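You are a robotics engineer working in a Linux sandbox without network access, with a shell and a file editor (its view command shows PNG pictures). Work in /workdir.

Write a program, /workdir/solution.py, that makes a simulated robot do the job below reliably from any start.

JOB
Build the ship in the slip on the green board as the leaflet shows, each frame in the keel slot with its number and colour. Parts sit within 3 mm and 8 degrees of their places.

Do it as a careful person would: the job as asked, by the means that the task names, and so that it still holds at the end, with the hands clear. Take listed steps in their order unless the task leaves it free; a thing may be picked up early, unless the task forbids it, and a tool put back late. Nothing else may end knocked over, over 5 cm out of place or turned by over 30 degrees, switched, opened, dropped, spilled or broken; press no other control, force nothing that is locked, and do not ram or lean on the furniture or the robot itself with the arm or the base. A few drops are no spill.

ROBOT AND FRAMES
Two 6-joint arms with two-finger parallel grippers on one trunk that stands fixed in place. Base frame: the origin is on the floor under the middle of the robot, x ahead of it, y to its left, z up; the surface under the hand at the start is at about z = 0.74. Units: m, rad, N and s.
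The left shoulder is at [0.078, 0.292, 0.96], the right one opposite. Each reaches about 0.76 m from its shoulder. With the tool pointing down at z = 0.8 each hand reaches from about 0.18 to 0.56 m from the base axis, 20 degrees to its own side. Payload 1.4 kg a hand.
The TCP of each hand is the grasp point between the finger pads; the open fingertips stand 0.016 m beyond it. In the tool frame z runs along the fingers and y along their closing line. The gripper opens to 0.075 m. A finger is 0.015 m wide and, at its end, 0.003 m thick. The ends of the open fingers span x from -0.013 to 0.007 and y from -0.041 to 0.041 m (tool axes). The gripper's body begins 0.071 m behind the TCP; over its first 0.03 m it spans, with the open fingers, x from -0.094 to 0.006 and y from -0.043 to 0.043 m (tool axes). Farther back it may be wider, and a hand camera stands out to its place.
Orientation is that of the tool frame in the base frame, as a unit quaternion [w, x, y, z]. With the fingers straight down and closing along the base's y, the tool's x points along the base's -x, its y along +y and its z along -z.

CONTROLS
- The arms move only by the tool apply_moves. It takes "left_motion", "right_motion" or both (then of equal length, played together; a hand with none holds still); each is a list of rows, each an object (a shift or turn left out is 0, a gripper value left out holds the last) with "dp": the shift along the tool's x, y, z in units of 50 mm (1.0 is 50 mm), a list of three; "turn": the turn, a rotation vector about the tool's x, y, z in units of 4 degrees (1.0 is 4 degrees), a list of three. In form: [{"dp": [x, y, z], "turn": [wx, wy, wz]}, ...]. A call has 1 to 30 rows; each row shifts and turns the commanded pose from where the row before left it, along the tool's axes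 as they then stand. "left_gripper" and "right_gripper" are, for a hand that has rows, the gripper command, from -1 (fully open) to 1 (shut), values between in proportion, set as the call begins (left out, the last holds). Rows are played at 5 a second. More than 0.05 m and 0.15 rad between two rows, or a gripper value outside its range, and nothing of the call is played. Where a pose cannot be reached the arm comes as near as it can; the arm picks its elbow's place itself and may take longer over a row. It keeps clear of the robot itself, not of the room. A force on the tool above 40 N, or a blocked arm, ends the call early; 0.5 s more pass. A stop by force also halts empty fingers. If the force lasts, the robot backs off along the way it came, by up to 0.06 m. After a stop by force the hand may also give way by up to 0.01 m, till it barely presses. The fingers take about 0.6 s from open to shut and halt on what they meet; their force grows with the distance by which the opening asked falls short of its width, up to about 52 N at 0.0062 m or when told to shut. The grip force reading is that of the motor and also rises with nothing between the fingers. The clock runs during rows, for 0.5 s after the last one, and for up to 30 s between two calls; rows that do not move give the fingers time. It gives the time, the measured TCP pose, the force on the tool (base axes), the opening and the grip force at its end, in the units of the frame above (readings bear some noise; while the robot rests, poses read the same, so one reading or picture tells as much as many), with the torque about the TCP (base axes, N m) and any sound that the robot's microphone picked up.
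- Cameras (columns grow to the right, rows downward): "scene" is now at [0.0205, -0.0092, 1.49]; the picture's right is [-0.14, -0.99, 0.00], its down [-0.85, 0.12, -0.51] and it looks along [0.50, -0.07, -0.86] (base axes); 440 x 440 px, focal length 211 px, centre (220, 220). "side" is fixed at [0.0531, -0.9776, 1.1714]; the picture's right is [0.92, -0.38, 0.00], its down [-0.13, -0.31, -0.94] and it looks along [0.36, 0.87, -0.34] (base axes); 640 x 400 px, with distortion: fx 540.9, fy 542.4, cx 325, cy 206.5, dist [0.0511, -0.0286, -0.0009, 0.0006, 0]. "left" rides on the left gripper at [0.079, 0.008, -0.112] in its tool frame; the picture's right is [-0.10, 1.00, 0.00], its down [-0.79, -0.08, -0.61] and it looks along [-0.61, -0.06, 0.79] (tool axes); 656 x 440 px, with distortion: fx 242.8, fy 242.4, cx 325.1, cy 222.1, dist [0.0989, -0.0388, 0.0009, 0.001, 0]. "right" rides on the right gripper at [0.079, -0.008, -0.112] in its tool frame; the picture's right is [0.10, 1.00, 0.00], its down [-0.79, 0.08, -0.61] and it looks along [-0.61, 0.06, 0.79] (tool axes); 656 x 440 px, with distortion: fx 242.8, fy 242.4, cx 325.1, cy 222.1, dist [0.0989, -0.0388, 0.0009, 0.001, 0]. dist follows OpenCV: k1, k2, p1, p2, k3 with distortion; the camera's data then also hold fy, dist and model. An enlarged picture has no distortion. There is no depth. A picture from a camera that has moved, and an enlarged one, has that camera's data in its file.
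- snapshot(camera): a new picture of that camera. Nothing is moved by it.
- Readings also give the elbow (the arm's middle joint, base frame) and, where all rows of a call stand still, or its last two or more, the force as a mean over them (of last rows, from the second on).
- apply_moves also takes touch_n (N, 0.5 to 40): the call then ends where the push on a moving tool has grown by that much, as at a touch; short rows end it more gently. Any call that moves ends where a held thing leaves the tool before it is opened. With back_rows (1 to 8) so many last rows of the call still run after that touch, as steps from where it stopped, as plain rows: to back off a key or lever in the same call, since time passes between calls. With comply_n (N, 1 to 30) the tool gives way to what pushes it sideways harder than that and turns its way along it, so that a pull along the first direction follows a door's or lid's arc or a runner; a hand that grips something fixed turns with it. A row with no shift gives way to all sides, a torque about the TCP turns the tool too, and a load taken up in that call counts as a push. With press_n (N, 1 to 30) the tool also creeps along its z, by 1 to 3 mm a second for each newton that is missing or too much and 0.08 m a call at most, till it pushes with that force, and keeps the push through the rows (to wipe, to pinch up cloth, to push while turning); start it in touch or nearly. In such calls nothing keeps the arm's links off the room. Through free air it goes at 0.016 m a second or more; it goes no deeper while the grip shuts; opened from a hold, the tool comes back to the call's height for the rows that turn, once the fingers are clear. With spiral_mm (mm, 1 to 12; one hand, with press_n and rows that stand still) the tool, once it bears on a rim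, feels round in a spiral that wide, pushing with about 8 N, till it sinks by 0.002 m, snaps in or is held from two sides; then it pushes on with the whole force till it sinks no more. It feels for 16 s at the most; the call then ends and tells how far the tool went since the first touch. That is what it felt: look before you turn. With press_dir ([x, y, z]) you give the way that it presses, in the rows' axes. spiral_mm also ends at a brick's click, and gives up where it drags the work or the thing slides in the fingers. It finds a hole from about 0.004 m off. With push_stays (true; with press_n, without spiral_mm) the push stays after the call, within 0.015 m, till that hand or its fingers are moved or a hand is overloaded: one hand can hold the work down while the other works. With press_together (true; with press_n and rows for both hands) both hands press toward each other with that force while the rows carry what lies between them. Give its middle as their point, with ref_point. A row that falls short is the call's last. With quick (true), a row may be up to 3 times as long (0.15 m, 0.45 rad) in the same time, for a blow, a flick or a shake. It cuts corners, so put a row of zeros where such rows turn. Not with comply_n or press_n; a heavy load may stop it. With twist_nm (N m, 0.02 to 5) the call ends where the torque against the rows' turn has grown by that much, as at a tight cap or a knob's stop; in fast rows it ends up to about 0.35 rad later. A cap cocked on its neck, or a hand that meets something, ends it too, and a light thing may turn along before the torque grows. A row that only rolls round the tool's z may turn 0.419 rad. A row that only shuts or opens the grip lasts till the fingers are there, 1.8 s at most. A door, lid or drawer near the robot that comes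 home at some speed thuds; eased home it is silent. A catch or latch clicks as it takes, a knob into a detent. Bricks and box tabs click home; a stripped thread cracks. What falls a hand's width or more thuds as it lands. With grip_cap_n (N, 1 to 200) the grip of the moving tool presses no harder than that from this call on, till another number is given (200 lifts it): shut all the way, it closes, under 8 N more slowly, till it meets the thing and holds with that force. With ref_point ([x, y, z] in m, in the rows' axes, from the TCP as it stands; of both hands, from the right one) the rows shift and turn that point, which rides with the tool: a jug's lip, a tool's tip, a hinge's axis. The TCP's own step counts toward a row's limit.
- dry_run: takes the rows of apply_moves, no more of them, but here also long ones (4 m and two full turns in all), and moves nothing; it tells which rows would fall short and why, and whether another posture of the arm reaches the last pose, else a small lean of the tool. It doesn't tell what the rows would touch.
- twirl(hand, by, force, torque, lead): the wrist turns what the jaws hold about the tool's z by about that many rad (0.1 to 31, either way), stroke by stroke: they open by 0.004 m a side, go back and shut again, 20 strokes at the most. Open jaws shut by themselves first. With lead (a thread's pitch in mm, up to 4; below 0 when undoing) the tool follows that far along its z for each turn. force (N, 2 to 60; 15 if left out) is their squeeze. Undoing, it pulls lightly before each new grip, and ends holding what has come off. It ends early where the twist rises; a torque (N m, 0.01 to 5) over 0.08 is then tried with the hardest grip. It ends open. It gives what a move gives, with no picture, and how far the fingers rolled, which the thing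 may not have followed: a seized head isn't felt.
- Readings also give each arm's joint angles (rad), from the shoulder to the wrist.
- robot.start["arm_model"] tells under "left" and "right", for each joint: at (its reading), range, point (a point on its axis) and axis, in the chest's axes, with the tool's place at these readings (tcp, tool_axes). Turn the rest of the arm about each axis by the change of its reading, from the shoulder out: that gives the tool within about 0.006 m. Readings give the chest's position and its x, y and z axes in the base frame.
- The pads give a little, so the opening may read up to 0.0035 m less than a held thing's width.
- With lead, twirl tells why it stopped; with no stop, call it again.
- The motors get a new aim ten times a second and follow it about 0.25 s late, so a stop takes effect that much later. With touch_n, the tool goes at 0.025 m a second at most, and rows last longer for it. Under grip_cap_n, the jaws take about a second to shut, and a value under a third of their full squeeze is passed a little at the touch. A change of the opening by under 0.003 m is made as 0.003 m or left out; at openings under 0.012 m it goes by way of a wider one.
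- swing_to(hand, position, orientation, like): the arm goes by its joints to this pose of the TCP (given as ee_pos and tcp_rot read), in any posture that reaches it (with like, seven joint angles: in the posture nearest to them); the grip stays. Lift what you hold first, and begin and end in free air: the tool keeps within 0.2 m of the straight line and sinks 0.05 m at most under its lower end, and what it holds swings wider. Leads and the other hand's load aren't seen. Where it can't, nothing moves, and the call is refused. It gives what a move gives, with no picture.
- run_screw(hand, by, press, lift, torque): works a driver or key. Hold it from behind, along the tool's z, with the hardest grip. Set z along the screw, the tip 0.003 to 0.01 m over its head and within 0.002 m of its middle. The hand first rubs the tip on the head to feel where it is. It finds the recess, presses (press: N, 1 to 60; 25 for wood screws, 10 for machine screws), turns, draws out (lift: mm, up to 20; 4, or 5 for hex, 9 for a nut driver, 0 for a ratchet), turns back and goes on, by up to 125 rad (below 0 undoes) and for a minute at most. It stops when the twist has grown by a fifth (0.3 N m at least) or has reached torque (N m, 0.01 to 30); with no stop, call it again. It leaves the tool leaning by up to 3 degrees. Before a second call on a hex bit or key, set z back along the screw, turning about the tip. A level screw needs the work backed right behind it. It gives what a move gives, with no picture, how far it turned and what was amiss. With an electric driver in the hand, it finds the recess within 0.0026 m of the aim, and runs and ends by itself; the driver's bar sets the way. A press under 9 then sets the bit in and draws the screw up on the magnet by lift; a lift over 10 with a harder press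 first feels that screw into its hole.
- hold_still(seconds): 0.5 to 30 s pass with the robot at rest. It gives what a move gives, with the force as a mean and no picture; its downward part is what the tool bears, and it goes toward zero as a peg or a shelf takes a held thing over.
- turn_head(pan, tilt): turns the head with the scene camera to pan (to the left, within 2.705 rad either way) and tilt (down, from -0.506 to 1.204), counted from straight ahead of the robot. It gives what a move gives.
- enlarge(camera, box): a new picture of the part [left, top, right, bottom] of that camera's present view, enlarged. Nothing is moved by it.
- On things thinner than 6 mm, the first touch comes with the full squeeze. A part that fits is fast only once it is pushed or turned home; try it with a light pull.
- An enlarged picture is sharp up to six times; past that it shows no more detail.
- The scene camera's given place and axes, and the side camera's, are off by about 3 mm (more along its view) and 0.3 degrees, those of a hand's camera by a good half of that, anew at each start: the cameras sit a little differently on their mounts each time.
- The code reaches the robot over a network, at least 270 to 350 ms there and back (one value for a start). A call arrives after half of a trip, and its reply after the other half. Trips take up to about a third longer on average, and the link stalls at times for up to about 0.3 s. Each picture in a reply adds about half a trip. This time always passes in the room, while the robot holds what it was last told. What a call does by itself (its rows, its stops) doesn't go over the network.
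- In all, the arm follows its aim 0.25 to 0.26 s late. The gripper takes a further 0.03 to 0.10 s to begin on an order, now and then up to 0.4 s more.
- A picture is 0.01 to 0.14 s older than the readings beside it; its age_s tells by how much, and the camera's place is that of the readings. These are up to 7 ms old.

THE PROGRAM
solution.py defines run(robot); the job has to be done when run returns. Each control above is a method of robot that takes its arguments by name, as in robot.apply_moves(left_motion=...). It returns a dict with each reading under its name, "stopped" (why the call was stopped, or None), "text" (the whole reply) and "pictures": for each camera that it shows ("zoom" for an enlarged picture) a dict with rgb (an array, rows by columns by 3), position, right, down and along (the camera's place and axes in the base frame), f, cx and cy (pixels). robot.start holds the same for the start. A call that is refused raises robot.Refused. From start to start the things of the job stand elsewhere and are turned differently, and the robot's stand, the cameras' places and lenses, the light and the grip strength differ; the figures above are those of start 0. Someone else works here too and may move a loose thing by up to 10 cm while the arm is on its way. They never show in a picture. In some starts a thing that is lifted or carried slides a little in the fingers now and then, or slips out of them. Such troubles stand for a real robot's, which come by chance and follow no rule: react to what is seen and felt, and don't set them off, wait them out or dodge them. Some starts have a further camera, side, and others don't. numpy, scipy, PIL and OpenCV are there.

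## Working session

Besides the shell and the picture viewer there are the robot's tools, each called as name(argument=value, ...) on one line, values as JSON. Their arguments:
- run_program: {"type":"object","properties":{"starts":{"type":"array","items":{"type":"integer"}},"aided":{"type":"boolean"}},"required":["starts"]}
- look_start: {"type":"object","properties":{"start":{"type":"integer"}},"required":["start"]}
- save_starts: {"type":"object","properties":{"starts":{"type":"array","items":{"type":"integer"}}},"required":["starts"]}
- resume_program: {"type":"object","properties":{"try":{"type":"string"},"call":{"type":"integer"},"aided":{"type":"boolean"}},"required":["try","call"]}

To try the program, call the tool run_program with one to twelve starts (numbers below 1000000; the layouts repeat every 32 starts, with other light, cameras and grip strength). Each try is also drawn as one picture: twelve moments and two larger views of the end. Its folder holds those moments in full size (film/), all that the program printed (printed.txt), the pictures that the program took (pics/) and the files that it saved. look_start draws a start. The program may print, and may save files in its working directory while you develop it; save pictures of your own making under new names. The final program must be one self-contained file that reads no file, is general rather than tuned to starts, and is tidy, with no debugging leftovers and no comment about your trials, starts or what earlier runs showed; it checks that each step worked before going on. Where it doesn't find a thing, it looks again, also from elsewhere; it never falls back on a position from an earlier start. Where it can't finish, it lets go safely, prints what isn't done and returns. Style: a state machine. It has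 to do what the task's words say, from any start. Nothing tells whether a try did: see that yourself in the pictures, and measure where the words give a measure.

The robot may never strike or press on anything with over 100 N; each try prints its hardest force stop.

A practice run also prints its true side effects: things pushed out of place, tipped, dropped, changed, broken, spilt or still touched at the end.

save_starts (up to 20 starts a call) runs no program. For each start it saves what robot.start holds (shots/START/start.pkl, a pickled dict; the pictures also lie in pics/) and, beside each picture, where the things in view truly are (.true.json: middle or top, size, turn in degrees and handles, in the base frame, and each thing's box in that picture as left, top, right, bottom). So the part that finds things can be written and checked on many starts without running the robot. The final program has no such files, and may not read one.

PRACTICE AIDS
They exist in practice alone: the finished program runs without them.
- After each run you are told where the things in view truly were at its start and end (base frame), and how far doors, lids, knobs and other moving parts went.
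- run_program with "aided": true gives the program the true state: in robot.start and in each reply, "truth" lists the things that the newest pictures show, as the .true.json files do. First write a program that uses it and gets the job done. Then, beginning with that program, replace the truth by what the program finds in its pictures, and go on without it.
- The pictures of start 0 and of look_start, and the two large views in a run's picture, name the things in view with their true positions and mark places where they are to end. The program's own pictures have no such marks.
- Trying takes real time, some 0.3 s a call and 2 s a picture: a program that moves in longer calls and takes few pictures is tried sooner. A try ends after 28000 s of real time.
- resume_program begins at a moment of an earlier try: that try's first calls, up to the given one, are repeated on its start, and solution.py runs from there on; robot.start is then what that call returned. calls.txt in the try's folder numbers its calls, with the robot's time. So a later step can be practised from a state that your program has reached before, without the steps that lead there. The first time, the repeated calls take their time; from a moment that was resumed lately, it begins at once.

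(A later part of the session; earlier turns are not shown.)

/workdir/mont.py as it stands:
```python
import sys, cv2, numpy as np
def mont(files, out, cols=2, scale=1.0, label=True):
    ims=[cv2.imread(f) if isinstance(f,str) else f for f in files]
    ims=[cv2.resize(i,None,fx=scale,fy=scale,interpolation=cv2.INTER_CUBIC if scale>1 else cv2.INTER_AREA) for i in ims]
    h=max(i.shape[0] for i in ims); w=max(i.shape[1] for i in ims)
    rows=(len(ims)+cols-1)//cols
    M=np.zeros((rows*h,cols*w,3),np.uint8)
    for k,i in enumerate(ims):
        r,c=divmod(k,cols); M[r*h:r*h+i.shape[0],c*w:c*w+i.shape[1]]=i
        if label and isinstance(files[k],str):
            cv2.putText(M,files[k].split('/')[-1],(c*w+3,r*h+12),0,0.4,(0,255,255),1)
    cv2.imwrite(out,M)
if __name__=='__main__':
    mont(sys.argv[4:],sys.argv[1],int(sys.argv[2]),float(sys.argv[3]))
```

```bash
cd /workdir && cat src/80_build.py; cat dbg.py mk.sh build.sh
```

```text
# ----------------------------------------------------------------------------- the state machine

class Builder:
    """Builds the ship. Each state is a method that does one step, checks it, and returns the next state."""
    MOST_FAILURES = 7

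    def __init__(self, robot):
        self.robot = robot
        self.bench = Workbench(robot)
        self.arms = [Arm(robot, hand) for hand in HANDS]
        self.arm = self.part = self.plan = None
        self.anchor = None                  # the held part's pose in the hand; None while the hand is empty
        self.fetched = []                   # parts that were brought into reach ahead of their turn
        self.mishaps = 0

    def run(self):
        state = self.prepare
        while state:
            try:
                state = state()
            except (Trouble, self.robot.Refused) as trouble:
                print(f"{state.__name__}: {trouble}")
                self.mishaps += 1
                state = self.recover if self.mishaps < 60 else None
        missing = [part.name for part in self.bench.parts if not part.seated]
        print("Not done: " + ", ".join(missing) if missing else "The ship is built.")

    # --- states

    def prepare(self):
        for arm in self.arms:
            arm.swing(arm.park_pose())
            arm.set_fingers(Arm.FULL_OPENING)
            arm.parked = True
        return self.survey

    def survey(self):
        self.park(self.arms)
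        self.bench.survey(self.bench.overview())
        return self.choose

    def choose(self):
        waiting = [part for part in self.bench.parts if not part.seated]
        if not waiting or waiting[0].failures >= self.MOST_FAILURES:
            return self.finish
        early = hemmed_in(self.bench, self.arms) if len(waiting) == len(self.bench.parts) else None
        early = None if early in self.fetched else early
        self.part = early or waiting[0]
        if not self.part.found:
            return self.seek
        self.plan = make_plan(self.bench, self.arms, self.part, aside=bool(early))
        self.arm = self.plan.arm
        self.park([arm for arm in self.arms if arm is not self.arm])
        return self.approach if self.arm.calibrated else self.calibrate

    def calibrate(self):
        """Learns from a few looks at the board where the hand and its camera truly are."""
        arm, bench = self.arm, self.bench
        for x, y, z, yaw, lean in [(0.3, 0.14, 0.96, 0, 5), (0.32, 0.2, 0.92, -50, 5), (0.34, 0.02, 0.92, 35, 20)]:
            y = arm.side * y + 0.5 * bench.board.pose[1, 3]
            self.go(arm, pose((x, y, z), tool_turn(arm.side * yaw * DEG, lean * DEG)), Arm.FULL_OPENING)
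            view, bodies = arm.view(), bench.bodies() + arm.fingers
            if not arm.calibrated:
                match_colours(view, bodies, arm.tool, arm.doubt())
            free = {arm.tool: leeway(0.004, 1 * DEG), arm.camera: leeway(0.0015, 0)}
            fit = Fit([view], bodies, bench.landmarks + arm.fingers, free, [0.01, 0.004, 0.002, 0.001], 60)
            if fit.support(bench.landmarks)[0] > 0.42:
                arm.trust(fit.covariance(arm.tool))
                arm.calibrated = True
            else:
                fit.undo()
        if not arm.calibrated:
            raise Trouble(f"the {arm.hand} camera does not make out the board")
        return self.choose

    def approach(self):
        """Goes to just over the part and finds it in the hand's camera."""
        part, plan = self.part, self.plan
        self.go(self.arm, self.hover(), plan.width + SPARE)
        before = part.pose
        if not self.look_at_loose(0.003):
            part.found = False
            return self.seek
        return self.grasp if pose_gap(before, part.pose)[0] < 0.008 else self.choose

    def grasp(self):
        arm, part, plan = self.arm, self.part, self.plan
        arm.steer(self.hover(), 0.0015)
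        arm.steer(part.pose @ plan.grip, 0.0015)
        if not self.look_at_loose(0.0015):
            part.found = False
            self.rise(0.04)
            return self.seek
        if pose_gap(arm.tool.pose, part.pose @ plan.grip)[0] > 0.002:
            arm.steer(part.pose @ plan.grip, 0.0012)
        arm.set_fingers(0)
        if not self.holds():
            raise Trouble(f"the fingers shut to {arm.width / MM:.1f} mm on the {part.name}")
        part.hang_on(arm.tool)
        self.anchor = part.local = squeezed(part, plan.grip)
        self.rise(0.03)
        self.look_at_load(2, with_place=False)
        self.anchor = part.local
        return self.carry

    def carry(self):
        lead = self.plan.place.gates[0]
        self.go(self.arm, raised(self.tool_at(lead), 0.012))
        self.look_at_load(1)
        return self.fit_in

    def fit_in(self):
        """Lines the part up over its place and lowers it, feeling round wherever it is held up."""
        arm, gates = self.arm, self.plan.place.gates
        for _ in range(4):
            arm.steer(self.tool_at(gates[0]), 0.0008, 3)
            self.look_at_load(1)
            across, heights = self.offset(gates[0])
            if across < 0.0009 and heights.max() < 0.003:
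                break
        for gate in gates[1:]:
            home = gate == gates[-1]
            for radius in (0, 0.003, 0.0045, 0.006):
                aim = shifted(self.tool_at(gate), arm.lead - (0, 0, 0.003 if home or radius else 0))
                arm.glide(aim, 0.1)
                if radius:
                    arm.circle(aim, radius)
                self.look_at_load(1)
                across, heights = self.offset(gate)
                if across < 0.002 and heights.max() < (0.0012 if home else 0.0025):
                    break
            else:
                raise Trouble(f"the {self.part.name} is held up {heights.max() / MM:.1f} mm over {gate}")
        return self.release

    def release(self):
        arm, part, place = self.arm, self.part, self.plan.place
        arm.glide(raised(arm.tool.pose, -0.0015))
        arm.set_fingers(self.plan.width + SPARE)
        part.hang_on(place.host)
        self.anchor = None
        self.rise(self.hover()[2, 3] - arm.tool.pose[2, 3])
        return self.check

    def check(self):
        """Looks whether the part is where it was meant to be put."""
        part, place = self.part, self.plan.place
        part.local = place.local
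        if not self.look_at_loose(0.0015):
            part.found = False
            return self.seek
        if place.host is part.host:
            misplaced = norm(apply(part.local, part.shape.corners) - apply(place.local, part.shape.corners), axis=1)
            shift, turn = pose_gap(part.local, place.local)
            if shift > 0.002 or turn > 6 * DEG:
                raise Trouble(f"the {part.name} sits {shift / MM:.1f} mm and {turn / DEG:.1f} degrees off")
            part.local, part.seated = inv(place.local) @ part.local, True
            part.local = part.seat @ (part.local if not part.round and part.kind.turns == 1 else pose())
        elif part is not next(part for part in self.bench.parts if not part.seated):
            self.fetched.append(part)
        return self.choose

    def seek(self):
        """Looks for a part that is not where it was thought to be."""
        part, arm = self.part, self.arm
        part.failures += 1
        if arm and not arm.parked:
            near = apply(inv(self.bench.board.pose), apply(part.pose, part.shape.middle))[:2], np.array([0.13, 0.13])
            view = self.look(arm, {}, None).view
            self.bench.find(part, view, near, arm.fingers)
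        return self.choose if part.found else self.survey

    def recover(self):
        """Brings the arm back under control after a step that went wrong."""
        if self.part:
            self.part.failures += 1
        if self.arm is None:
            return self.prepare
        arm = self.arm
        if self.anchor is not None and self.holds():
            self.rise(0.02)
            if self.part.failures < self.MOST_FAILURES:
                return self.carry
            return None
        if self.anchor is not None:
            self.part.hang_on(self.bench.board)
            self.part.found, self.anchor = False, None
        arm.set_fingers(self.plan.width + SPARE)
        self.rise(0.03)
        return self.choose

    def finish(self):
        self.park(self.arms)

    # --- moving

    def go(self, arm, T, opening=None):
        """Takes a clear way to a pose, with whatever the hand holds."""
        held = self.part if self.anchor is not None and arm is self.arm else None
        skin = arm.skin(max(arm.width, opening or 0))
        if held:
            skin = np.vstack([skin, apply(held.local, held.skin)])
        goal = arm.linkage.solve(T[None])[0][0]
        if pose_gap(arm.linkage.true_pose(goal), T)[0] > 0.01:
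            raise Trouble(f"the {arm.hand} arm cannot reach that far")
        arm.travel(find_path(arm, goal, skin, self.bench.relief(but=held)), 0.7 if held else 1, opening)

    def park(self, arms):
        for arm in arms:
            if not arm.parked:
                self.go(arm, arm.park_pose())
                arm.parked = True

    def rise(self, height):
        self.arm.glide(raised(self.arm.tool.pose, height + 0.003), 0.25)

    def hover(self):
        """The tool's pose straight over its grip on the part, with the fingertips clear of the part."""
        T = self.part.pose @ self.plan.grip
        top = apply(self.part.pose, self.part.skin)[:, 2].max()
        return raised(T, top + 0.015 - apply(T, (0, 0, 0.016))[2])

    def tool_at(self, gate):
        """The tool's pose that holds the part over its place, with its two ends at the gate's heights."""
        place = self.plan.place
        return place.host.pose @ place.local @ self.lifted(gate) @ inv(self.part.local)

    def ends(self):
        """The y of the part's leading and trailing end: the end on the camera's side leads."""
        return np.array(self.part.kind.ends[::1 if self.plan.grip[1, 0] < 0 else -1]) * MM

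    def lifted(self, gate):
        (lead, trail), heights = self.ends(), np.array(gate) * MM
        up = (self.plan.place.local[2, :3])
        slope = (heights[1] - heights[0]) / (trail - lead) if trail != lead else 0
        return pose(heights[0] * up) @ turned_about((0, lead, 0), (np.arcsin(slope), 0, 0))

    def offset(self, gate):
        """How far the part's ends are from where the gate wants them: sideways at most, and each in height."""
        place, ends = self.plan.place, np.outer(self.ends(), (0, 1, 0))
        gap = apply(self.part.pose, ends) - apply(place.host.pose @ place.local @ self.lifted(gate), ends)
        return norm(gap[:, :2], axis=1).max(), gap[:, 2]

    def holds(self):
        return max(self.plan.width - 0.007, 0.0008) < self.arm.width < self.plan.width + 0.003

    # --- looking

    def look(self, arm, subjects, points, reach=0.0, view=None):
        """Fits the tool, and the subjects within their leeway, to a picture from the hand's camera."""
        bench, view = self.bench, view or arm.view(points)
        steady = bench.landmarks + [part for part in bench.parts if part.seated]
        watched = steady + [part for part in subjects if part not in steady]
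        reach = max(reach, 0.008 if arm.fresh else 0.004)
        fit = Fit([view], bench.bodies() + arm.fingers, watched, {arm.tool: arm.doubt(), **subjects},
                  [reach, 0.003, 0.0015], 40)
        fit.view = view
        if fit.support(steady)[0] > 0.35:
            arm.trust(fit.covariance(arm.tool))
        return fit

    def look_at_loose(self, shift):
        """Whether the part is seen where it should be; its pose is set by what is seen."""
        part = self.part
        turn = np.clip(1.5 * shift / part.size, 1 * DEG, 5 * DEG)
        if part.parent is self.bench.board:
            basis = self.bench.resting_leeway(part, shift, turn)
        else:
            basis = part.leeway(shift, turn, part.shape.middle)
        points = np.vstack([apply(part.pose, part.skin), apply(self.arm.tool.pose, (0, 0, 0.016))])
        fit = self.look(self.arm, {part: basis}, points, 4 * shift)
        return fit.support([part])[0] > 0.35

    def look_at_load(self, slack, with_place=True):
        """Measures how the part lies in the hand and, if asked, where its place is."""
        arm, part, place = self.arm, self.part, self.plan.place
        if not self.holds():
            raise Trouble(f"the {part.name} has left the hand")
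        points, view = apply(part.pose, part.skin), None
        subjects = {}
        if with_place:
            points = np.vstack([points, apply(place.host.pose @ place.local, part.skin)])
            if isinstance(place.host, Part):
                place.host.local = place.host.seat
                subjects[place.host] = place.host.play()
        for scale in (slack, 8):
            part.local, hand = self.anchor, inv(self.anchor)
            basis = part.leeway(scale * np.array([0.6, 0.25, 0.6]) * MM, scale * np.array([0.4, 1, 0.6]) * DEG,
                                apply(hand, PAD), hand[:3, :3])
            fit = self.look(arm, {**subjects, part: basis}, points, scale * 0.002, view)
            if fit.support([part])[0] > 0.42:
                if np.abs(fit.x[fit.spans[part]]).max() * scale > 2:
                    self.anchor = part.local
                return
            view = fit.view
        part.local = self.anchor
        raise Trouble(f"the {part.name} is not seen in the hand")


def squeezed(part, grip):
    """The part's pose in the hand once the fingers have shut and brought it between them."""
    spot, line = apply(grip, PAD), grip[:3, 1]
    if len(part.widths) > 4:
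        line = unit(part.local[1, :3] * (1, 1, 0))
    T = turned_about(apply(part.local, spot), np.cross(part.local[:3, :3] @ line, (0, 1, 0))) @ part.local
    return shifted(T, (0, -apply(T, spot)[1], 0))


def run(robot):
    Builder(robot).run()


# ---- development instrumentation
import os, time, pickle, traceback
LIMIT = int(os.environ.get('X', 0)) or __LIMIT__
SKIP = __SKIP__
_log = open('log.txt', 'w', buffering=1)
_n = [0]
np.set_printoptions(precision=1, suppress=True, linewidth=250)
def L(*a): print(*a, file=_log)
def _overlay(view, fit):
    im = np.clip(view.rgb, 0, 255).astype(np.uint8)[:, :, ::-1].copy()
    for m in fit.marks:
        for p, a in zip(view.project(apply(m.body.pose, m.own)), m.agreement()):
            c = (0, 0, 255) if a < 0.4 else ((255, 255, 0) if m.printed else ((255, 0, 0) if m.body not in fit.free else (255, 0, 255)))
            x, y = np.rint(p).astype(int); im[max(y, 0):y + 2, max(x, 0):x + 2] = c
    return im
class _Robot:
    def __init__(s, r): s.r, s.start, s.Refused, s.calls, s.last = r, r.start, r.Refused, 0, r.start
    def __getattr__(s, k):
        def f(**kw):
            s.calls += 1; out = getattr(s.r, k)(**kw)
            if k == 'apply_moves':
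                s.last = out
                if out['stopped']: L('   STOP', out['stopped'])
            return out
        return f
def _wrap(B):
    global Fit
    F0 = Fit
    class Fit(F0):
        def __init__(s, views, bodies, watched, free, reaches, starts=24):
            super().__init__(views, bodies, watched, free, reaches, starts)
            arm = next((a for a in B.arms if a.tool in free), None)
            if arm:
                _n[0] += 1; cv2.imwrite(f'f{_n[0]:03d}.jpg', _overlay(views[0], s), [1, 85])
                t = pose_twist(inv(s.base[arm.tool]) @ arm.tool.local)
                txt = f'   f{_n[0]:03d} tool{t[:3] / MM}{t[3:] / DEG} lm {s.support(B.bench.landmarks)[0]:.2f}/{s.support(B.bench.landmarks)[1]}'
                for node in free:
                    if node is not arm.tool:
                        t = pose_twist(inv(s.base[node]) @ node.local); su = s.support([node] if node is not arm.camera else arm.fingers)
                        txt += f' | {getattr(node, "name", "cam")} {su[0]:.2f}/{su[1]} {t[:3] / MM}{t[3:] / DEG}'
                L(txt)
    def state(name):
        f = getattr(B, name)
        def g():
            L(f'[{B.robot.calls} t={B.robot.last.get("time", 0):.0f} real={time.time() - t0:.0f}] {name} {B.part.name if B.part else ""}')
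            if name == 'choose' and sum(p.seated for p in B.bench.parts) >= LIMIT: return B.finish
            try: out = f()
            except Exception as e: L('   EXC', repr(e)); raise
            if name == 'survey':
                L('   missing', [p.name for p in B.bench.parts if not p.found])
            if name == 'choose' and B.plan:
                p = B.plan; L(f'   plan {B.part.name} {p.arm.hand} cost {p.cost:.1f} spot {apply(p.grip, PAD) / MM} lean {np.degrees(np.arcsin(-p.grip[2, 0])):.0f} to {getattr(p.place.host, "name", "board/slip")} {p.place.local[:3, 3] / MM}')
            return out
        g.__name__ = name; setattr(B, name, g)
    t0 = time.time()
    for name in __STATES__: state(name)
    off0 = B.offset
    def offset(gate):
        a, h = off0(gate); pl = B.plan.place; D = pl.host.pose @ pl.local @ B.lifted(gate); t = pose_twist(inv(D) @ B.part.pose)
        L(f'      gate {gate} across {a / MM:.1f} h {h / MM} off {t[:3] / MM}{t[3:] / DEG} lead {B.arm.lead / MM} cmd-tool {((B.arm.linkage.true_pose(B.arm.aim()) @ B.arm.drift) - B.arm.tool.pose)[:3, 3] / MM} F {np.array(B.robot.last[B.arm.hand + "_force"])} w {B.arm.width / MM:.1f}')
        return a, h
    B.offset = offset
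def run(robot):
    if 'arm_model' not in robot.start or 'left' not in robot.start.get('pictures', {}):
        base = pickle.load(open('/workdir/shots/__START__/start.pkl', 'rb'))
        robot.start = {**base, **{k: v for k, v in robot.start.items() if k != 'pictures'}}
    B = Builder(_Robot(robot)); _wrap(B)
    for p in B.bench.parts[:SKIP]:
        p.local, p.parent, p.found, p.seated = p.seat, p.host, True, True
    try: B.run()
    except Exception: L(traceback.format_exc()); raise
#!/bin/bash
# mk.sh LIMIT [SKIP] [START]: dev build with instrumentation
cd /workdir
ST=$(python3 - <<'P'
import re
s=open('src/80_build.py').read(); a=s.index('# --- states'); b=s.index('# ---',a+10)
print(re.findall(r'def (\w+)\(self\)',s[a:b]))
P
)
sed "s/__LIMIT__/${1:-19}/; s/__SKIP__/${2:-0}/; s/__START__/${3:-0}/; s/__STATES__/$ST/" dbg.py > v/dbg_.py
./build.sh v/dbg_.py
#!/bin/bash
# usage: build.sh [extra file]
cd /workdir; cat $(ls src/*.py | sort) $1 > solution.py; python3 -m py_compile solution.py && wc -l solution.py
```

```bash
cd /workdir && sed 's/  */ /g; s/\[ /[/g; s/ \]/]/g' runs/012_start0/log.txt | head -150; ls runs/012_start0
```

```text
[0 t=0 real=0] prepare 
[4 t=8 real=6] survey 
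 missing []
[16 t=8 real=25] choose 
 plan keel right cost 2.0 spot [0. 0. 49.] lean 7 to board/slip [0. 0. 13.1]
[16 t=8 real=27] calibrate keel
 f001 tool[-0.9 -2.2 0.7][-0.1 0.1 0.2] lm 0.77/831 | cam 0.76/75 [2. -0.3 0.9][-0. -0. -0.]
 f002 tool[1.2 1. 0.8][0.3 -0.1 -0.2] lm 0.80/618 | cam 0.74/78 [-0.1 0. -0.1][-0. -0. -0.]
 f003 tool[1.2 -0.9 2.][0.3 -0.1 -0.1] lm 0.84/819 | cam 0.79/62 [0. 0. -0.2][-0. -0. -0.]
[22 t=42 real=48] choose keel
 plan keel right cost 1.5 spot [0. 0. 49.] lean 14 to board/slip [0. 0. 13.1]
[22 t=42 real=51] approach keel
 f004 tool[1.1 -1.6 -1.][-0.1 0.5 -0.1] lm 0.81/316 | keel 0.73/103 [-0.3 0.7 0.][0.4 0.5 0.1]
[24 t=50 real=57] grasp keel
 f005 tool[0.5 -0.7 -0.2][-0. -0. 0.] lm 0.78/406 | keel 0.63/126 [0.3 0. 0.1][-0.1 -0.4 0.1]
 f006 tool[0.6 -0.1 0.3][0. 0.1 0.2] lm 0.80/443 | keel 0.72/107 [-0.5 -0.8 0.6][-0.2 0.4 -0.]
[31 t=61 real=69] carry keel
 f007 tool[-0.8 0.7 -0.3][0. 0.2 -0.2] lm 0.86/654 | keel 0.64/105 [-0. 0.2 -0.1][0.1 -0. -0.]
[33 t=64 real=75] fit_in keel
 f008 tool[0.1 0.1 -0.1][-0. -0.1 0.1] lm 0.85/671 | keel 0.69/105 [0. -0.1 -0.][0.4 -0. -0.]
 gate (18, 32) across 1.1 h [0.6 0.7] off [-0.1 -1. 0.7][0. -0.1 -0.1] lead [0.5 -0.4 -1.1] cmd-tool [0.5 -0.3 -1.4] F [0.3 0.6 -0.5] w 4.3
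 f009 tool[1.2 -0.7 -0.2][0.1 -0. 0.1] lm 0.86/672 | keel 0.69/107 [-0. -0.4 0.1][0.2 0. -0.1]
 gate (18, 32) across 1.3 h [0.1 -1.2] off [0.1 -1.3 -0.5][-0.3 0.2 -0.1] lead [1.3 0.7 0.9] cmd-tool [1.5 0.6 1.1] F [-1.4 -0.6 -0.1] w 4.3
 f010 tool[0.7 -0.5 -0.6][-0.1 -0. -0.] lm 0.86/670 | keel 0.66/106 [0. -0.4 -0.2][0.2 0. -0.1]
 gate (18, 32) across 1.7 h [0.5 -0.5] off [1.1 -0.7 0.1][-0.2 0.1 -0.2] lead [0.9 0.5 0.9] cmd-tool [0.7 0.4 0.9] F [-5.5 -2.5 -1.] w 4.3
 f011 tool[-0. 0. 0.3][0. 0.1 0.1] lm 0.85/672 | keel 0.68/108 [0. -0.4 0.1][0.2 -0. -0.1]
 gate (18, 32) across 1.3 h [-0.1 -1.3] off [-0.2 -1.1 -0.6][-0.3 0.2 -0.2] lead [-0. 2. 1.5] cmd-tool [-0.1 2.3 1.8] F [0.5 -1. 0.3] w 4.3
 f012 tool[0.2 -0.1 -0.5][0.1 -0. -0.1] lm 0.86/675 | keel 0.67/106 [0.1 -0.5 0.2][-0. -0.1 -0.1]
 gate (10, 24) across 0.9 h [3.7 1.9] off [0.4 0.2 2.8][-0.4 0. -0.2] lead [-0. 2. 1.5] cmd-tool [-0.3 1.4 -0.7] F [-3.8 -2.4 -0.5] w 4.3
 f013 tool[-0.5 0.4 0.5][-0. 0. 0.1] lm 0.86/672 | keel 0.67/106 [0.1 -0.3 -0.][0.2 -0.1 -0.]
 gate (10, 24) across 1.6 h [-4.5 -4.7] off [-0.3 1.3 -4.7][-0. -0.1 0.] lead [-0. 2. 1.5] cmd-tool [-0.1 1. 2.4] F [0.1 -0.5 -1.3] w 4.3
 f014 tool[-0.9 0. 0.][0. 0. -0.1] lm 0.85/674 | keel 0.69/107 [0.1 -0.2 -0.1][0.3 -0.1 -0.1]
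 gate (3, 17) across 1.6 h [0.8 0.9] off [-0.4 1.6 0.7][0. 0.1 0.] lead [-0. 2. 1.5] cmd-tool [0.2 1.2 0.9] F [-5. -2.4 -0.5] w 4.3
 f015 tool[1.2 -0.4 -0.3][-0. -0.1 0.2] lm 0.85/670 | keel 0.67/107 [0.2 0.1 -0.2][0. -0.2 -0.1]
 gate (0, 8) across 0.7 h [1.7 2.5] off [-0.3 0.6 2.1][0.2 0.1 0.1] lead [-0. 2. 1.5] cmd-tool [0.6 1. -0.6] F [-0.9 -0.3 -1.3] w 4.3
 f016 tool[0.1 0.1 0.2][-0. 0.1 -0.] lm 0.85/670 | keel 0.68/107 [0. -0.4 -0.1][0.2 -0.1 -0.1]
 gate (0, 0) across 0.4 h [0.9 2.2] off [-0.2 -0.1 1.5][0.3 0.1 0.1] lead [-0. 2. 1.5] cmd-tool [-0.1 1.7 -3.1] F [0.1 -0.8 0.3] w 4.3
 f017 tool[0.3 -0.4 0.2][0. -0. -0.1] lm 0.84/679 | keel 0.67/108 [0.1 -0.2 -0.1][0.3 -0.1 -0.]
 gate (0, 0) across 0.7 h [0.6 1.7] off [-0.1 0.6 1.2][0.3 0. 0.] lead [-0. 2. 1.5] cmd-tool [0.4 1.4 -3.] F [-1.4 -1.6 1.6] w 4.3
 f018 tool[0.1 0.1 -0.1][-0.1 -0.1 0.] lm 0.85/676 | keel 0.69/108 [0.1 -0.3 -0.][0.3 -0.1 0.]
 gate (0, 0) across 0.6 h [1. 1.7] off [-0.2 0.5 1.4][0.1 -0. 0.] lead [-0. 2. 1.5] cmd-tool [0.1 1.4 -2.7] F [-0.6 -2.4 0.3] w 4.3
 f019 tool[0. -0. 0.1][0.1 0.1 -0.] lm 0.85/673 | keel 0.72/105 [0.1 -0.3 0.1][0.3 -0.1 0.]
 gate (0, 0) across 0.5 h [1.9 1.9] off [-0.1 0.5 1.9][0. 0.1 0.] lead [-0. 2. 1.5] cmd-tool [0. 1.4 -3.3] F [-0.2 -0.9 1.9] w 4.3
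 EXC Trouble('the keel is held up 1.9 mm over (0, 0)')
[66 t=121 real=170] recover keel
[67 t=124 real=173] carry keel
 f020 tool[-0. 0.2 -0.3][-0.1 0.1 -0.2] lm 0.86/663 | keel 0.69/107 [0.1 -0.1 -0.1][0.4 -0.1 -0.1]
[69 t=125 real=176] fit_in keel
 f021 tool[0.9 -0.3 -0.4][0. -0.1 0.2] lm 0.86/670 | keel 0.66/108 [0.1 -0.1 -0.1][0.4 -0.1 -0.1]
 gate (18, 32) across 0.9 h [0.9 -0.6] off [-0.4 -0.7 0.2][-0.3 0.2 0.1] lead [0.3 -0.4 -0.] cmd-tool [0.5 -0.6 -0.] F [-3. -1. 0.1] w 4.3
 f022 tool[-0.2 0.1 0.2][-0. 0. -0.2] lm 0.85/671 | keel 0.64/112 [-0. -0.7 0.1][0.1 0.1 -0.1]
 gate (18, 32) across 1.5 h [1.6 -1.2] off [-0.6 -1.3 0.3][-0.6 0.3 0.1] lead [0.4 0.1 -0.2] cmd-tool [0.5 0.3 -0.3] F [0.1 0.2 -0.1] w 4.3
 f023 tool[-0.4 0.2 0.2][0. 0.1 -0.] lm 0.86/671 | keel 0.68/107 [0. -0.1 -0.][0.4 -0.1 -0.1]
 gate (18, 32) across 0.6 h [0.2 -0.2] off [-0.3 0.1 0.][-0.1 0.2 0.1] lead [0.3 0.3 -0.3] cmd-tool [0.2 0.5 -0.4] F [-0.2 0.7 -0.5] w 4.3
 f024 tool[0.1 -0.3 -0.4][-0.1 -0.2 0.1] lm 0.85/669 | keel 0.63/110 [0. 0.2 -0.1][0.1 -0. -0.1]
 gate (10, 24) across 0.7 h [1. -0.4] off [-0.3 0.4 0.3][-0.3 0.1 0.1] lead [0.3 0.3 -0.3] cmd-tool [0.9 -0. -0.3] F [0. 0.1 0.1] w 4.3
 f025 tool[-0.3 0.1 -0.][0.1 0. -0.1] lm 0.86/678 | keel 0.67/108 [0.1 0.3 -0.1][0.2 -0.1 -0.1]
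 gate (3, 17) across 0.9 h [1.3 0.5] off [-0.3 0.7 0.9][-0.2 -0. 0.1] lead [0.3 0.3 -0.3] cmd-tool [0.5 -0.3 -1.1] F [-0.7 0.4 0.5] w 4.3
 f026 tool[1. -0.3 -0.1][0. 0. 0.2] lm 0.85/667 | keel 0.68/105 [0.1 -0.4 0.][0.2 -0.1 -0.1]
 gate (0, 8) across 0.4 h [1. 3.9] off [-0.2 0.1 2.4][0.7 0.2 -0.1] lead [0.3 0.3 -0.3] cmd-tool [0.6 -0.8 -2.8] F [-2. -0.8 0.8] w 4.3
 f027 tool[-0.8 0.4 0.4][-0.1 0. -0.2] lm 0.84/679 | keel 0.66/106 [0.2 -0.5 0.2][-0.2 -0.2 -0.]
 gate (0, 8) across 0.4 h [1.9 -2.5] off [0.1 -0.3 -0.3][-1. -0.3 0.1] lead [0.3 0.3 -0.3] cmd-tool [0.1 0.8 -3.1] F [0.8 0.9 1.1] w 4.3
 f028 tool[0.4 -0.7 -0.2][0.1 -0.1 0.] lm 0.85/674 | keel 0.68/107 [0.1 -0.3 -0.][0.3 -0.1 -0.1]
 gate (0, 0) across 0.2 h [0.6 2.2] off [0. -0.1 1.4][0.4 -0.1 0.] lead [0.3 0.3 -0.3] cmd-tool [1.1 0.1 -4.8] F [-2.6 -0.8 1.3] w 4.3
 f029 tool[0.2 0.3 0.3][-0. 0.1 0.] lm 0.84/677 | keel 0.63/109 [-0.1 0. -0.1][-0.1 0. 0.]
 gate (0, 0) across 0.5 h [1.6 1.1] off [-0.2 0.4 1.3][-0.1 0.2 0.1] lead [0.3 0.3 -0.3] cmd-tool [-0. 0.3 -5.1] F [-0.5 0.3 1.7] w 4.3
 f030 tool[-0.6 0.2 0.1][-0.1 -0. 0.] lm 0.84/680 | keel 0.66/110 [-0.1 -0.5 0.1][0.1 0. -0.]
 gate (0, 0) across 0.3 h [1. 1.7] off [-0.1 0.3 1.3][0.2 0.2 0.] lead [0.3 0.3 -0.3] cmd-tool [0. 0.1 -4.4] F [-0.9 0.7 1.4] w 4.3
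 f031 tool[-0.3 0.1 -0.2][0. -0. -0.1] lm 0.84/673 | keel 0.64/107 [0. -0.4 0.][0.1 -0.1 -0.]
 gate (0, 0) across 0.2 h [1. 1.8] off [-0. 0.2 1.4][0.2 -0. 0.] lead [0.3 0.3 -0.3] cmd-tool [0.3 0.8 -4.6] F [-6. -1.7 1.4] w 4.3
 EXC Trouble('the keel is held up 1.8 mm over (0, 0)')
[95 t=173 real=256] recover keel
[96 t=175 real=259] carry keel
 f032 tool[-0. 0.3 0.2][-0.1 0.1 -0.2] lm 0.86/655 | keel 0.66/109 [-0. -0.3 -0.1][0.3 0. -0.1]
[98 t=177 real=262] fit_in keel
 f033 tool[0.1 -0.4 -0.4][0.1 -0.1 0.1] lm 0.86/666 | keel 0.66/108 [0.1 0.2 -0.2][0. -0.1 -0.1]
 gate (18, 32) across 0.3 h [0.6 -0.7] off [0. -0.2 -0.][-0.3 0.1 0.1] lead [1.1 1.1 2.4] cmd-tool [1.2 1.2 2.6] F [-5.9 -3.1 -1.2] w 4.3
 f034 tool[0.3 0.2 0.4][-0. 0.1 -0.] lm 0.85/672 | keel 0.63/107 [0.1 -0.4 0.1][0.1 -0.1 -0.1]
 gate (10, 24) across 2.5 h [4.9 4.9] off [2.3 0.1 4.9][0. -0.4 0.1] lead [1.1 1.1 2.4] cmd-tool [-1.1 0.4 -2.7] F [0.3 0.4 1.4] w 4.3
 f035 tool[0.1 -0.2 -0.][0. -0. 0.] lm 0.86/671 | keel 0.64/108 [0.2 -0.5 0.2][-0.1 -0.2 -0.1]
 gate (10, 24) across 3.5 h [5.5 3.1] off [3.1 -0.6 4.3][-0.6 -0.7 -0.2] lead [1.1 1.1 2.4] cmd-tool [-1.1 1.4 -4.7] F [-2.2 -0.4 -0.1] w 4.3
 f036 tool[-0.4 0.4 -0.4][0. -0. -0.1] lm 0.85/674 | keel 0.66/107 [0.1 -0.5 0.][0.1 -0.1 -0.1]
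 gate (10, 24) across 3.9 h [4.8 3.5] off [3.2 -1.2 4.2][-0.3 -0.5 -0.2] lead [1.1 1.1 2.4] cmd-tool [-2.1 2.4 -4.4] F [-2.1 -1. 1.] w 4.3
 f037 tool[0.2 -0.2 -0.1][0.1 -0.1 0.2] lm 0.85/685 | keel 0.68/111 [0.1 -0.4 -0.][0.1 -0.2 -0.1]
 gate (10, 24) across 3.6 h [4.6 2.8] off [3.2 -1.1 3.8][-0.4 -0.6 -0.1] lead [1.1 1.1 2.4] cmd-tool [-1.4 1.8 -4.3] F [1. 0.9 1.7] w 4.3
 EXC Trouble('the keel is held up 4.6 mm over (10, 24)')
[113 t=208 real=312] recover keel
[114 t=211 real=315] carry keel
 f038 tool[0.3 0.1 -0.1][-0. -0.1 -0.1] lm 0.84/658 | keel 0.65/105 [0.1 -0.2 0.][-0.2 -0.2 -0.1]
[116 t=212 real=318] fit_in keel
 f039 tool[-0.5 0.2 -0.1][0. 0. 0.] lm 0.86/666 | keel 0.65/106 [0. -0.5 -0.1][0. -0.1 -0.1]
 gate (18, 32) across 1.1 h [-0.1 -0.] off [0.5 -0.9 -0.][0. 0. -0.1] lead [0.3 1.5 0.1] cmd-tool [0. 1.9 0.1] F [-3.3 -1.4 -0.2] w 4.3
 f040 tool[1.1 -0.5 -0.2][0. 0. 0.1] lm 0.85/666 | keel 0.64/110 [0.1 -0.6 -0.1][-0.1 -0.1 -0.1]
 gate (18, 32) across 1.3 h [0.2 -0.2] off [0.9 -0.9 0.1][-0.1 -0. -0.] lead [0.1 1.3 -0.] cmd-tool [-0.1 1.2 -0.1] F [-0.3 0.3 -0.6] w 4.3
 f041 tool[0.6 -0.5 -0.1][-0. -0. 0.1] lm 0.85/664 | keel 0.64/107 [0. -0.2 -0.1][-0.3 -0. -0.1]
 gate (18, 32) across 1.1 h [0.7 -0.6] off [0.8 -0.4 0.1][-0.3 0.1 -0.1] lead [-0.2 1.4 -0.1] cmd-tool [-0.3 1.5 -0.1] F [-0.6 -0.1 0.] w 4.3
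 f042 tool[-0.3 0.2 0.3][-0. 0.1 -0.] lm 0.85/669 | keel 0.64/110 [0.1 -0.4 -0.1][0.1 -0.1 -0.1]
 gate (18, 32) across 1.7 h [-1.9 -1.3] off [-1.3 -0.8 -1.6][0.1 0.4 -0.1] lead [1. 2.8 3.5] cmd-tool [1.3 3.1 4.1] F [0.1 0.2 -0.9] w 4.3
 f043 tool[0.4 -0.2 -0.6][0.1 -0.2 0.] lm 0.87/666 | keel 0.66/104 [-0. -0.4 -0.1][0. -0. -0.1]
 gate (10, 24) across 2.8 h [5.6 6.6] off [2.3 1. 6.1][0.2 -0.3 -0.2] lead [1. 2.8 3.5] cmd-tool [-0.9 1.8 -2.1] F [-0.3 0.3 0.] w 4.3
 f044 tool[-0.4 0.1 0.2][-0. 0.1 -0.1] lm 0.86/668 | keel 0.66/107 [0. -0.5 -0.1][-0.1 -0.1 -0.1]
 gate (10, 24) across 2.2 h [4.7 2.2] off [1.8 -0.3 3.4][-0.6 -0.2 -0.1] lead [1. 2.8 3.5] cmd-tool [-0.7 3.2 -3.] F [0.7 0.7 1.8] w 4.3
 f045 tool[-0.1 0.2 0.][0. 0. -0.1] lm 0.85/686 | keel 0.66/115 [0.1 -0.1 0.1][-0.3 -0.1 -0.1]
 gate (10, 24) across 3.5 h [5.3 0.7] off [3. -0.5 3.][-1. -0.5 -0.2] lead [1. 2.8 3.5] cmd-tool [-1.6 3.2 -2.4] F [-1.7 -0.4 1.2] w 4.3
 f046 tool[-0.8 0.3 0.3][-0.1 0. -0.] lm 0.85/677 | keel 0.70/106 [0.1 -0. 0.][-0.2 -0.1 -0.1]
 gate (10, 24) across 3.7 h [5. 2.4] off [3.1 -0.6 3.8][-0.6 -0.6 -0.3] lead [1. 2.8 3.5] cmd-tool [-1.7 4. -3.3] F [-1.1 -0.9 -0.3] w 4.3
 EXC Trouble('the keel is held up 5.0 mm over (10, 24)')
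[139 t=253 real=389] recover keel
[140 t=255 real=393] carry keel
 f047 tool[-0.1 0. 0.][-0.1 0. -0.] lm 0.85/659 | keel 0.68/104 [0.1 -0.3 -0.][-0.4 -0.1 -0.1]
[142 t=257 real=397] fit_in keel
 f048 tool[0.9 -0.4 -0.3][0.2 -0. 0.] lm 0.85/672 | keel 0.70/106 [0.1 -0.4 0.][0.1 -0.1 -0.2]
 gate (18, 32) across 1.9 h [-0.3 0.8] off [0.7 -1.6 0.3][0.2 -0.2 -0.1] lead [-0.5 1.4 -1.7] cmd-tool [-0.5 1.5 -1.8] F [-0.2 -0.6 0.3] w 4.3
 f049 tool[1. -0.4 -0.5][-0.1 -0.1 0.2] lm 0.84/678 | keel 0.65/108 [0. -0.4 -0.][0. -0.1 -0.1]
 gate (18, 32) across 1.4 h [-1. -0.8] off [0.3 -1.3 -0.8][0. 0.1 -0.1] lead [-0.7 2.2 0.] cmd-tool [-0.8 2.3 0.4] F [-1.1 -1.7 -0.3] w 4.3
 f050 tool[0.3 -0.2 0.2][-0. 0. -0.1] lm 0.85/665 | keel 0.65/109 [0.1 -0.4 -0.1][-0. -0.2 -0.1]
 gate (18, 32) across 1.2 h [-0.8 -0.6] off [0.9 0. -0.7][0. -0. -0.2] lead [-1.1 2.1 0.2] cmd-tool [-1.3 2. 0.3] F [0.2 0.2 -0.2] w 4.3
 f051 tool[-0.2 0.2 0.1][0.1 -0. 0.1] lm 0.85/670 | keel 0.66/109 [0. -0.5 -0.2][-0. -0.1 -0.1]
 gate (18, 32) across 0.4 h [-0.7 -0.9] off [-0. 0.2 -0.8][-0. 0.2 -0.2] lead [-1.7 1.8 1.] cmd-tool [-1.8 1.7 1.3] F [0.8 0.4 -0.7] w 4.3
 f052 tool[-0.3 -0. -0.1][-0.1 0. -0.] lm 0.85/669 | keel 0.64/107 [0.1 -0.3 -0.1][-0.4 -0.1 -0.1]
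 gate (10, 24) across 0.6 h [4.3 2.7] off [-0.4 0.5 3.5][-0.4 -0. 0.1] lead [-1.7 1.8 1.] cmd-tool [-1.2 1.9 -2.1] F [0.4 0.2 -0.2] w 4.3
 f053 tool[-0.8 0.5 0.3][-0.1 -0. -0.2] lm 0.85/671 | keel 0.66/108 [0.1 0. -0.1][-0.2 -0.1 -0.1]
 gate (10, 24) across 1.1 h [-5.4 -4.7] off [-0.3 0.6 -5.1][0.1 -0.2 0.1] lead [-1.7 1.8 1.] cmd-tool [-1.7 1.9 3.1] F [-0.6 -0.2 -0.9] w 4.3
 f054 tool[0.4 -0.3 -0.3][0. 0. 0.] lm 0.84/678 | keel 0.66/105 [0.1 -0.4 0.][-0.4 -0.1 -0.1]
 gate (3, 17) across 0.8 h [2.3 1.7] off [-0.3 0.6 2.][-0.1 -0.2 0.1] lead [-1.7 1.8 1.] cmd-tool [-0.9 0.5 -0.7] F [0.3 0.3 -0.5] w 4.3
 f055 tool[0.6 -0.2 0.1][0.1 -0. 0.] lm 0.84/677 | keel 0.69/109 [0.2 -0.5 -0.1][-0. -0.2 -0.1]
 gate (0, 8) across 0.4 h [0.4 4.3] off [-0.3 0.3 2.3][0.9 -0.2 0.] lead [-1.7 1.8 1.] cmd-tool [-1.1 1.4 -1.7] F [-1.1 -0.9 -0.8] w 4.3
 f056 tool[-0.2 0. -0.2][0.1 0. 0.] lm 0.85/667 | keel 0.67/102 [0.1 -0.7 -0.][-0.2 -0.2 -0.1]
 gate (0, 8) across 0.7 h [0.7 -0.2] off [-0.2 0.6 0.2][-0.2 -0.4 0.1] lead [-1.7 1.8 1.] cmd-tool [-1.1 1.1 -1.9] F [-0.7 -0.7 0.] w 4.3
 f057 tool[0.3 -0.2 0.1][-0. -0.1 0.1] lm 0.84/679 | keel 0.67/104 [0.1 -0.8 0.3][-0.5 -0.1 -0.1]
 gate (0, 0) across 0.5 h [1.9 1.2] off [-0.2 0.3 1.5][-0.2 -0.2 0.1] lead [-1.7 1.8 1.] cmd-tool [-1.1 1.3 -3.3] F [-1.1 -1. 1.4] w 4.3
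 f058 tool[-0.4 0.3 0.2][-0.1 0.1 -0.1] lm 0.85/673 | keel 0.68/106 [0.2 -0.4 0.1][-0.5 -0.2 -0.1]
 gate (0, 0) across 0.8 h [1.5 1.2] off [-0.1 0.8 1.3][-0.1 -0.2 0.] lead [-1.7 1.8 1.] cmd-tool [-1.8 1.7 -3.6] F [-1.7 -1.1 0.3] w 4.3
 f059 tool[-0.3 0. -0.1][-0. -0. -0.] lm 0.85/665 | keel 0.67/108 [0.1 -0.7 0.3][-0.6 -0.1 -0.1]
 gate (0, 0) across 0.5 h [1.9 1.2] off [-0.2 0.4 1.6][-0.2 -0.1 0.1] lead [-1.7 1.8 1.] cmd-tool [-1.5 1.2 -3.1] F [-0.2 0.2 1.8] w 4.3
 f060 tool[0.3 -0.2 -0.1][0.1 0.1 0.1] lm 0.85/674 | keel 0.64/106 [0. -0.5 -0.][-0. -0.1 -0.]
 gate (0, 0) across 0.5 h [0.4 2.5] off [-0.1 0.4 1.4][0.5 -0.3 -0.] lead [-1.7 1.8 1.] cmd-tool [-1.1 1.2 -3.7] F [-0.7 -0.7 -0.3] w 4.3
 EXC Trouble('the keel is held up 2.5 mm over (0, 0)')
[178 t=321 real=515] recover keel
[179 t=324 real=518] carry keel
 f061 tool[0.2 0.2 -0.1][-0.1 0. -0.1] lm 0.85/664 | keel 0.68/104 [0.1 -0.1 0.1][-0.3 -0.1 -0.1]
[181 t=325 real=521] fit_in keel
 f062 tool[0.3 -0.2 0.1][0. 0. -0.] lm 0.85/672 | keel 0.65/108 [0.1 -0.3 -0.2][0.1 -0.1 -0.1]
 gate (18, 32) across 0.7 h [-1. -0.5] off [0.3 -0.6 -0.7][0.1 0.3 0.] lead [0.5 1.2 0.5] cmd-tool [0.3 1.1 0.6] F [-2. -0.8 -0.2] w 4.3
 f063 tool[0.7 -0.4 -0.5][0.2 -0.1 0.2] lm 0.85/680 | keel 0.65/107 [0. -0.6 -0.][-0.1 -0.1 -0.1]
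 gate (10, 24) across 2.9 h [4.6 4.] off [2.3 -0.5 4.3][-0.1 -0.1 -0.2] lead [0.5 1.2 0.5] cmd-tool [-1.4 0.8 -3.4] F [0.8 1. 2.2] w 4.3
 f064 tool[-0.7 0.4 0.2][-0.1 0.1 -0.] lm 0.84/671 | keel 0.62/108 [-0. -0.5 -0.2][-0.1 -0. -0.1]
 gate (10, 24) across 2.8 h [4.2 1.6] off [2.3 -0.8 3.][-0.6 -0.4 -0.2] lead [0.5 1.2 0.5] cmd-tool [-1.8 2.5 -5.6] F [1.6 0.3 1.5] w 4.3
 f065 tool[-0.2 0.1 -0.][-0. -0.1 -0.1] lm 0.84/679 | keel 0.64/108 [0.1 -0.7 0.][-0.3 -0.1 -0.2]
 gate (10, 24) across 2.5 h [4.7 1.] off [1.8 -1.1 2.9][-0.8 -0.3 0.1] lead [0.5 1.2 0.5] cmd-tool [-1.1 1.7 -5.1] F [1.3 1.6 2.6] w 4.3
calls.txt
f001.jpg
f002.jpg
f003.jpg
f004.jpg
f005.jpg
f006.jpg
f007.jpg
f008.jpg
f009.jpg
f010.jpg
f011.jpg
f012.jpg
f013.jpg
f014.jpg
f015.jpg
f016.jpg
f017.jpg
f018.jpg
f019.jpg
f020.jpg
f021.jpg
f022.jpg
f023.jpg
f024.jpg
f025.jpg
f026.jpg
f027.jpg
f028.jpg
f029.jpg
f030.jpg
f031.jpg
f032.jpg
f033.jpg
f034.jpg
f035.jpg
f036.jpg
f037.jpg
f038.jpg
f039.jpg
f040.jpg
f041.jpg
f042.jpg
f043.jpg
f044.jpg
f045.jpg
f046.jpg
f047.jpg
f048.jpg
f049.jpg
f050.jpg
f051.jpg
f052.jpg
f053.jpg
f054.jpg
f055.jpg
f056.jpg
f057.jpg
f058.jpg
f059.jpg
f060.jpg
f061.jpg
f062.jpg
f063.jpg
f064.jpg
f065.jpg
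f066.jpg
f067.jpg
f068.jpg
f069.jpg
f070.jpg
f071.jpg
f072.jpg
f073.jpg
f074.jpg
f075.jpg
f076.jpg
f077.jpg
f078.jpg
film
film.png
log.txt
pics
printed.txt
solution.py
```

```bash
cd /workdir && python3 mont.py v/a.png 2 1 runs/012_start0/f008.jpg runs/012_start0/f018.jpg runs/012_start0/f034.jpg runs/012_start0/f037.jpg; tail -5 runs/012_start0/calls.txt; cat dev.py | head -80
```

```text
227 412.3 s enlarge
228 414.1 s apply_moves
229 419.9 s apply_moves
230 420.2 s enlarge
231 422.4 s apply_moves
import glob, json, pickle, sys, time, os
exec(compile(''.join(open(f).read() for f in sorted(glob.glob('/workdir/src/[0-8]*.py'))),'lib','exec'))
from mont import mont
np.set_printoptions(precision=2,suppress=True,linewidth=200)
def loadpic(f):
    d=json.load(open(f.replace('.png','.json'))); d['rgb']=cv2.imread(f)[:,:,::-1].copy()
    if 'dist' in d:
        K=np.array([[d['f'],0,d['cx']-.5],[0,d['fy'],d['cy']-.5],[0,0,1]]); K2=K.copy(); K2[1,1]=d['f']
        d['rgb']=cv2.undistort(d['rgb'],K,np.array(d['dist']),None,K2)
    return d
def overlay(view,fit,s=1.0,crop=None):
    im=cv2.resize(np.clip(view.rgb,0,255).astype(np.uint8)[:,:,::-1],None,fx=s,fy=s,interpolation=cv2.INTER_CUBIC)
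    for m in fit.marks:
        if m.view is not view: continue
        for p,a in zip(view.project(apply(m.body.pose,m.own)),m.agreement()):
            c=(0,0,255) if a<0.4 else ((255,255,0) if m.printed else (255,0,0))
            x,y=np.rint((p+.5)*s-.5).astype(int); im[max(y,0):y+2,max(x,0):x+2]=c
    if crop: im=im[int(crop[1]*s):int(crop[3]*s),int(crop[0]*s):int(crop[2]*s)]
    return im
def drawn(view,bodies):
    d=Drawing(view,bodies); return np.clip(d.colours[d.face]*view.gain,0,255).astype(np.uint8)[:,:,::-1]
```

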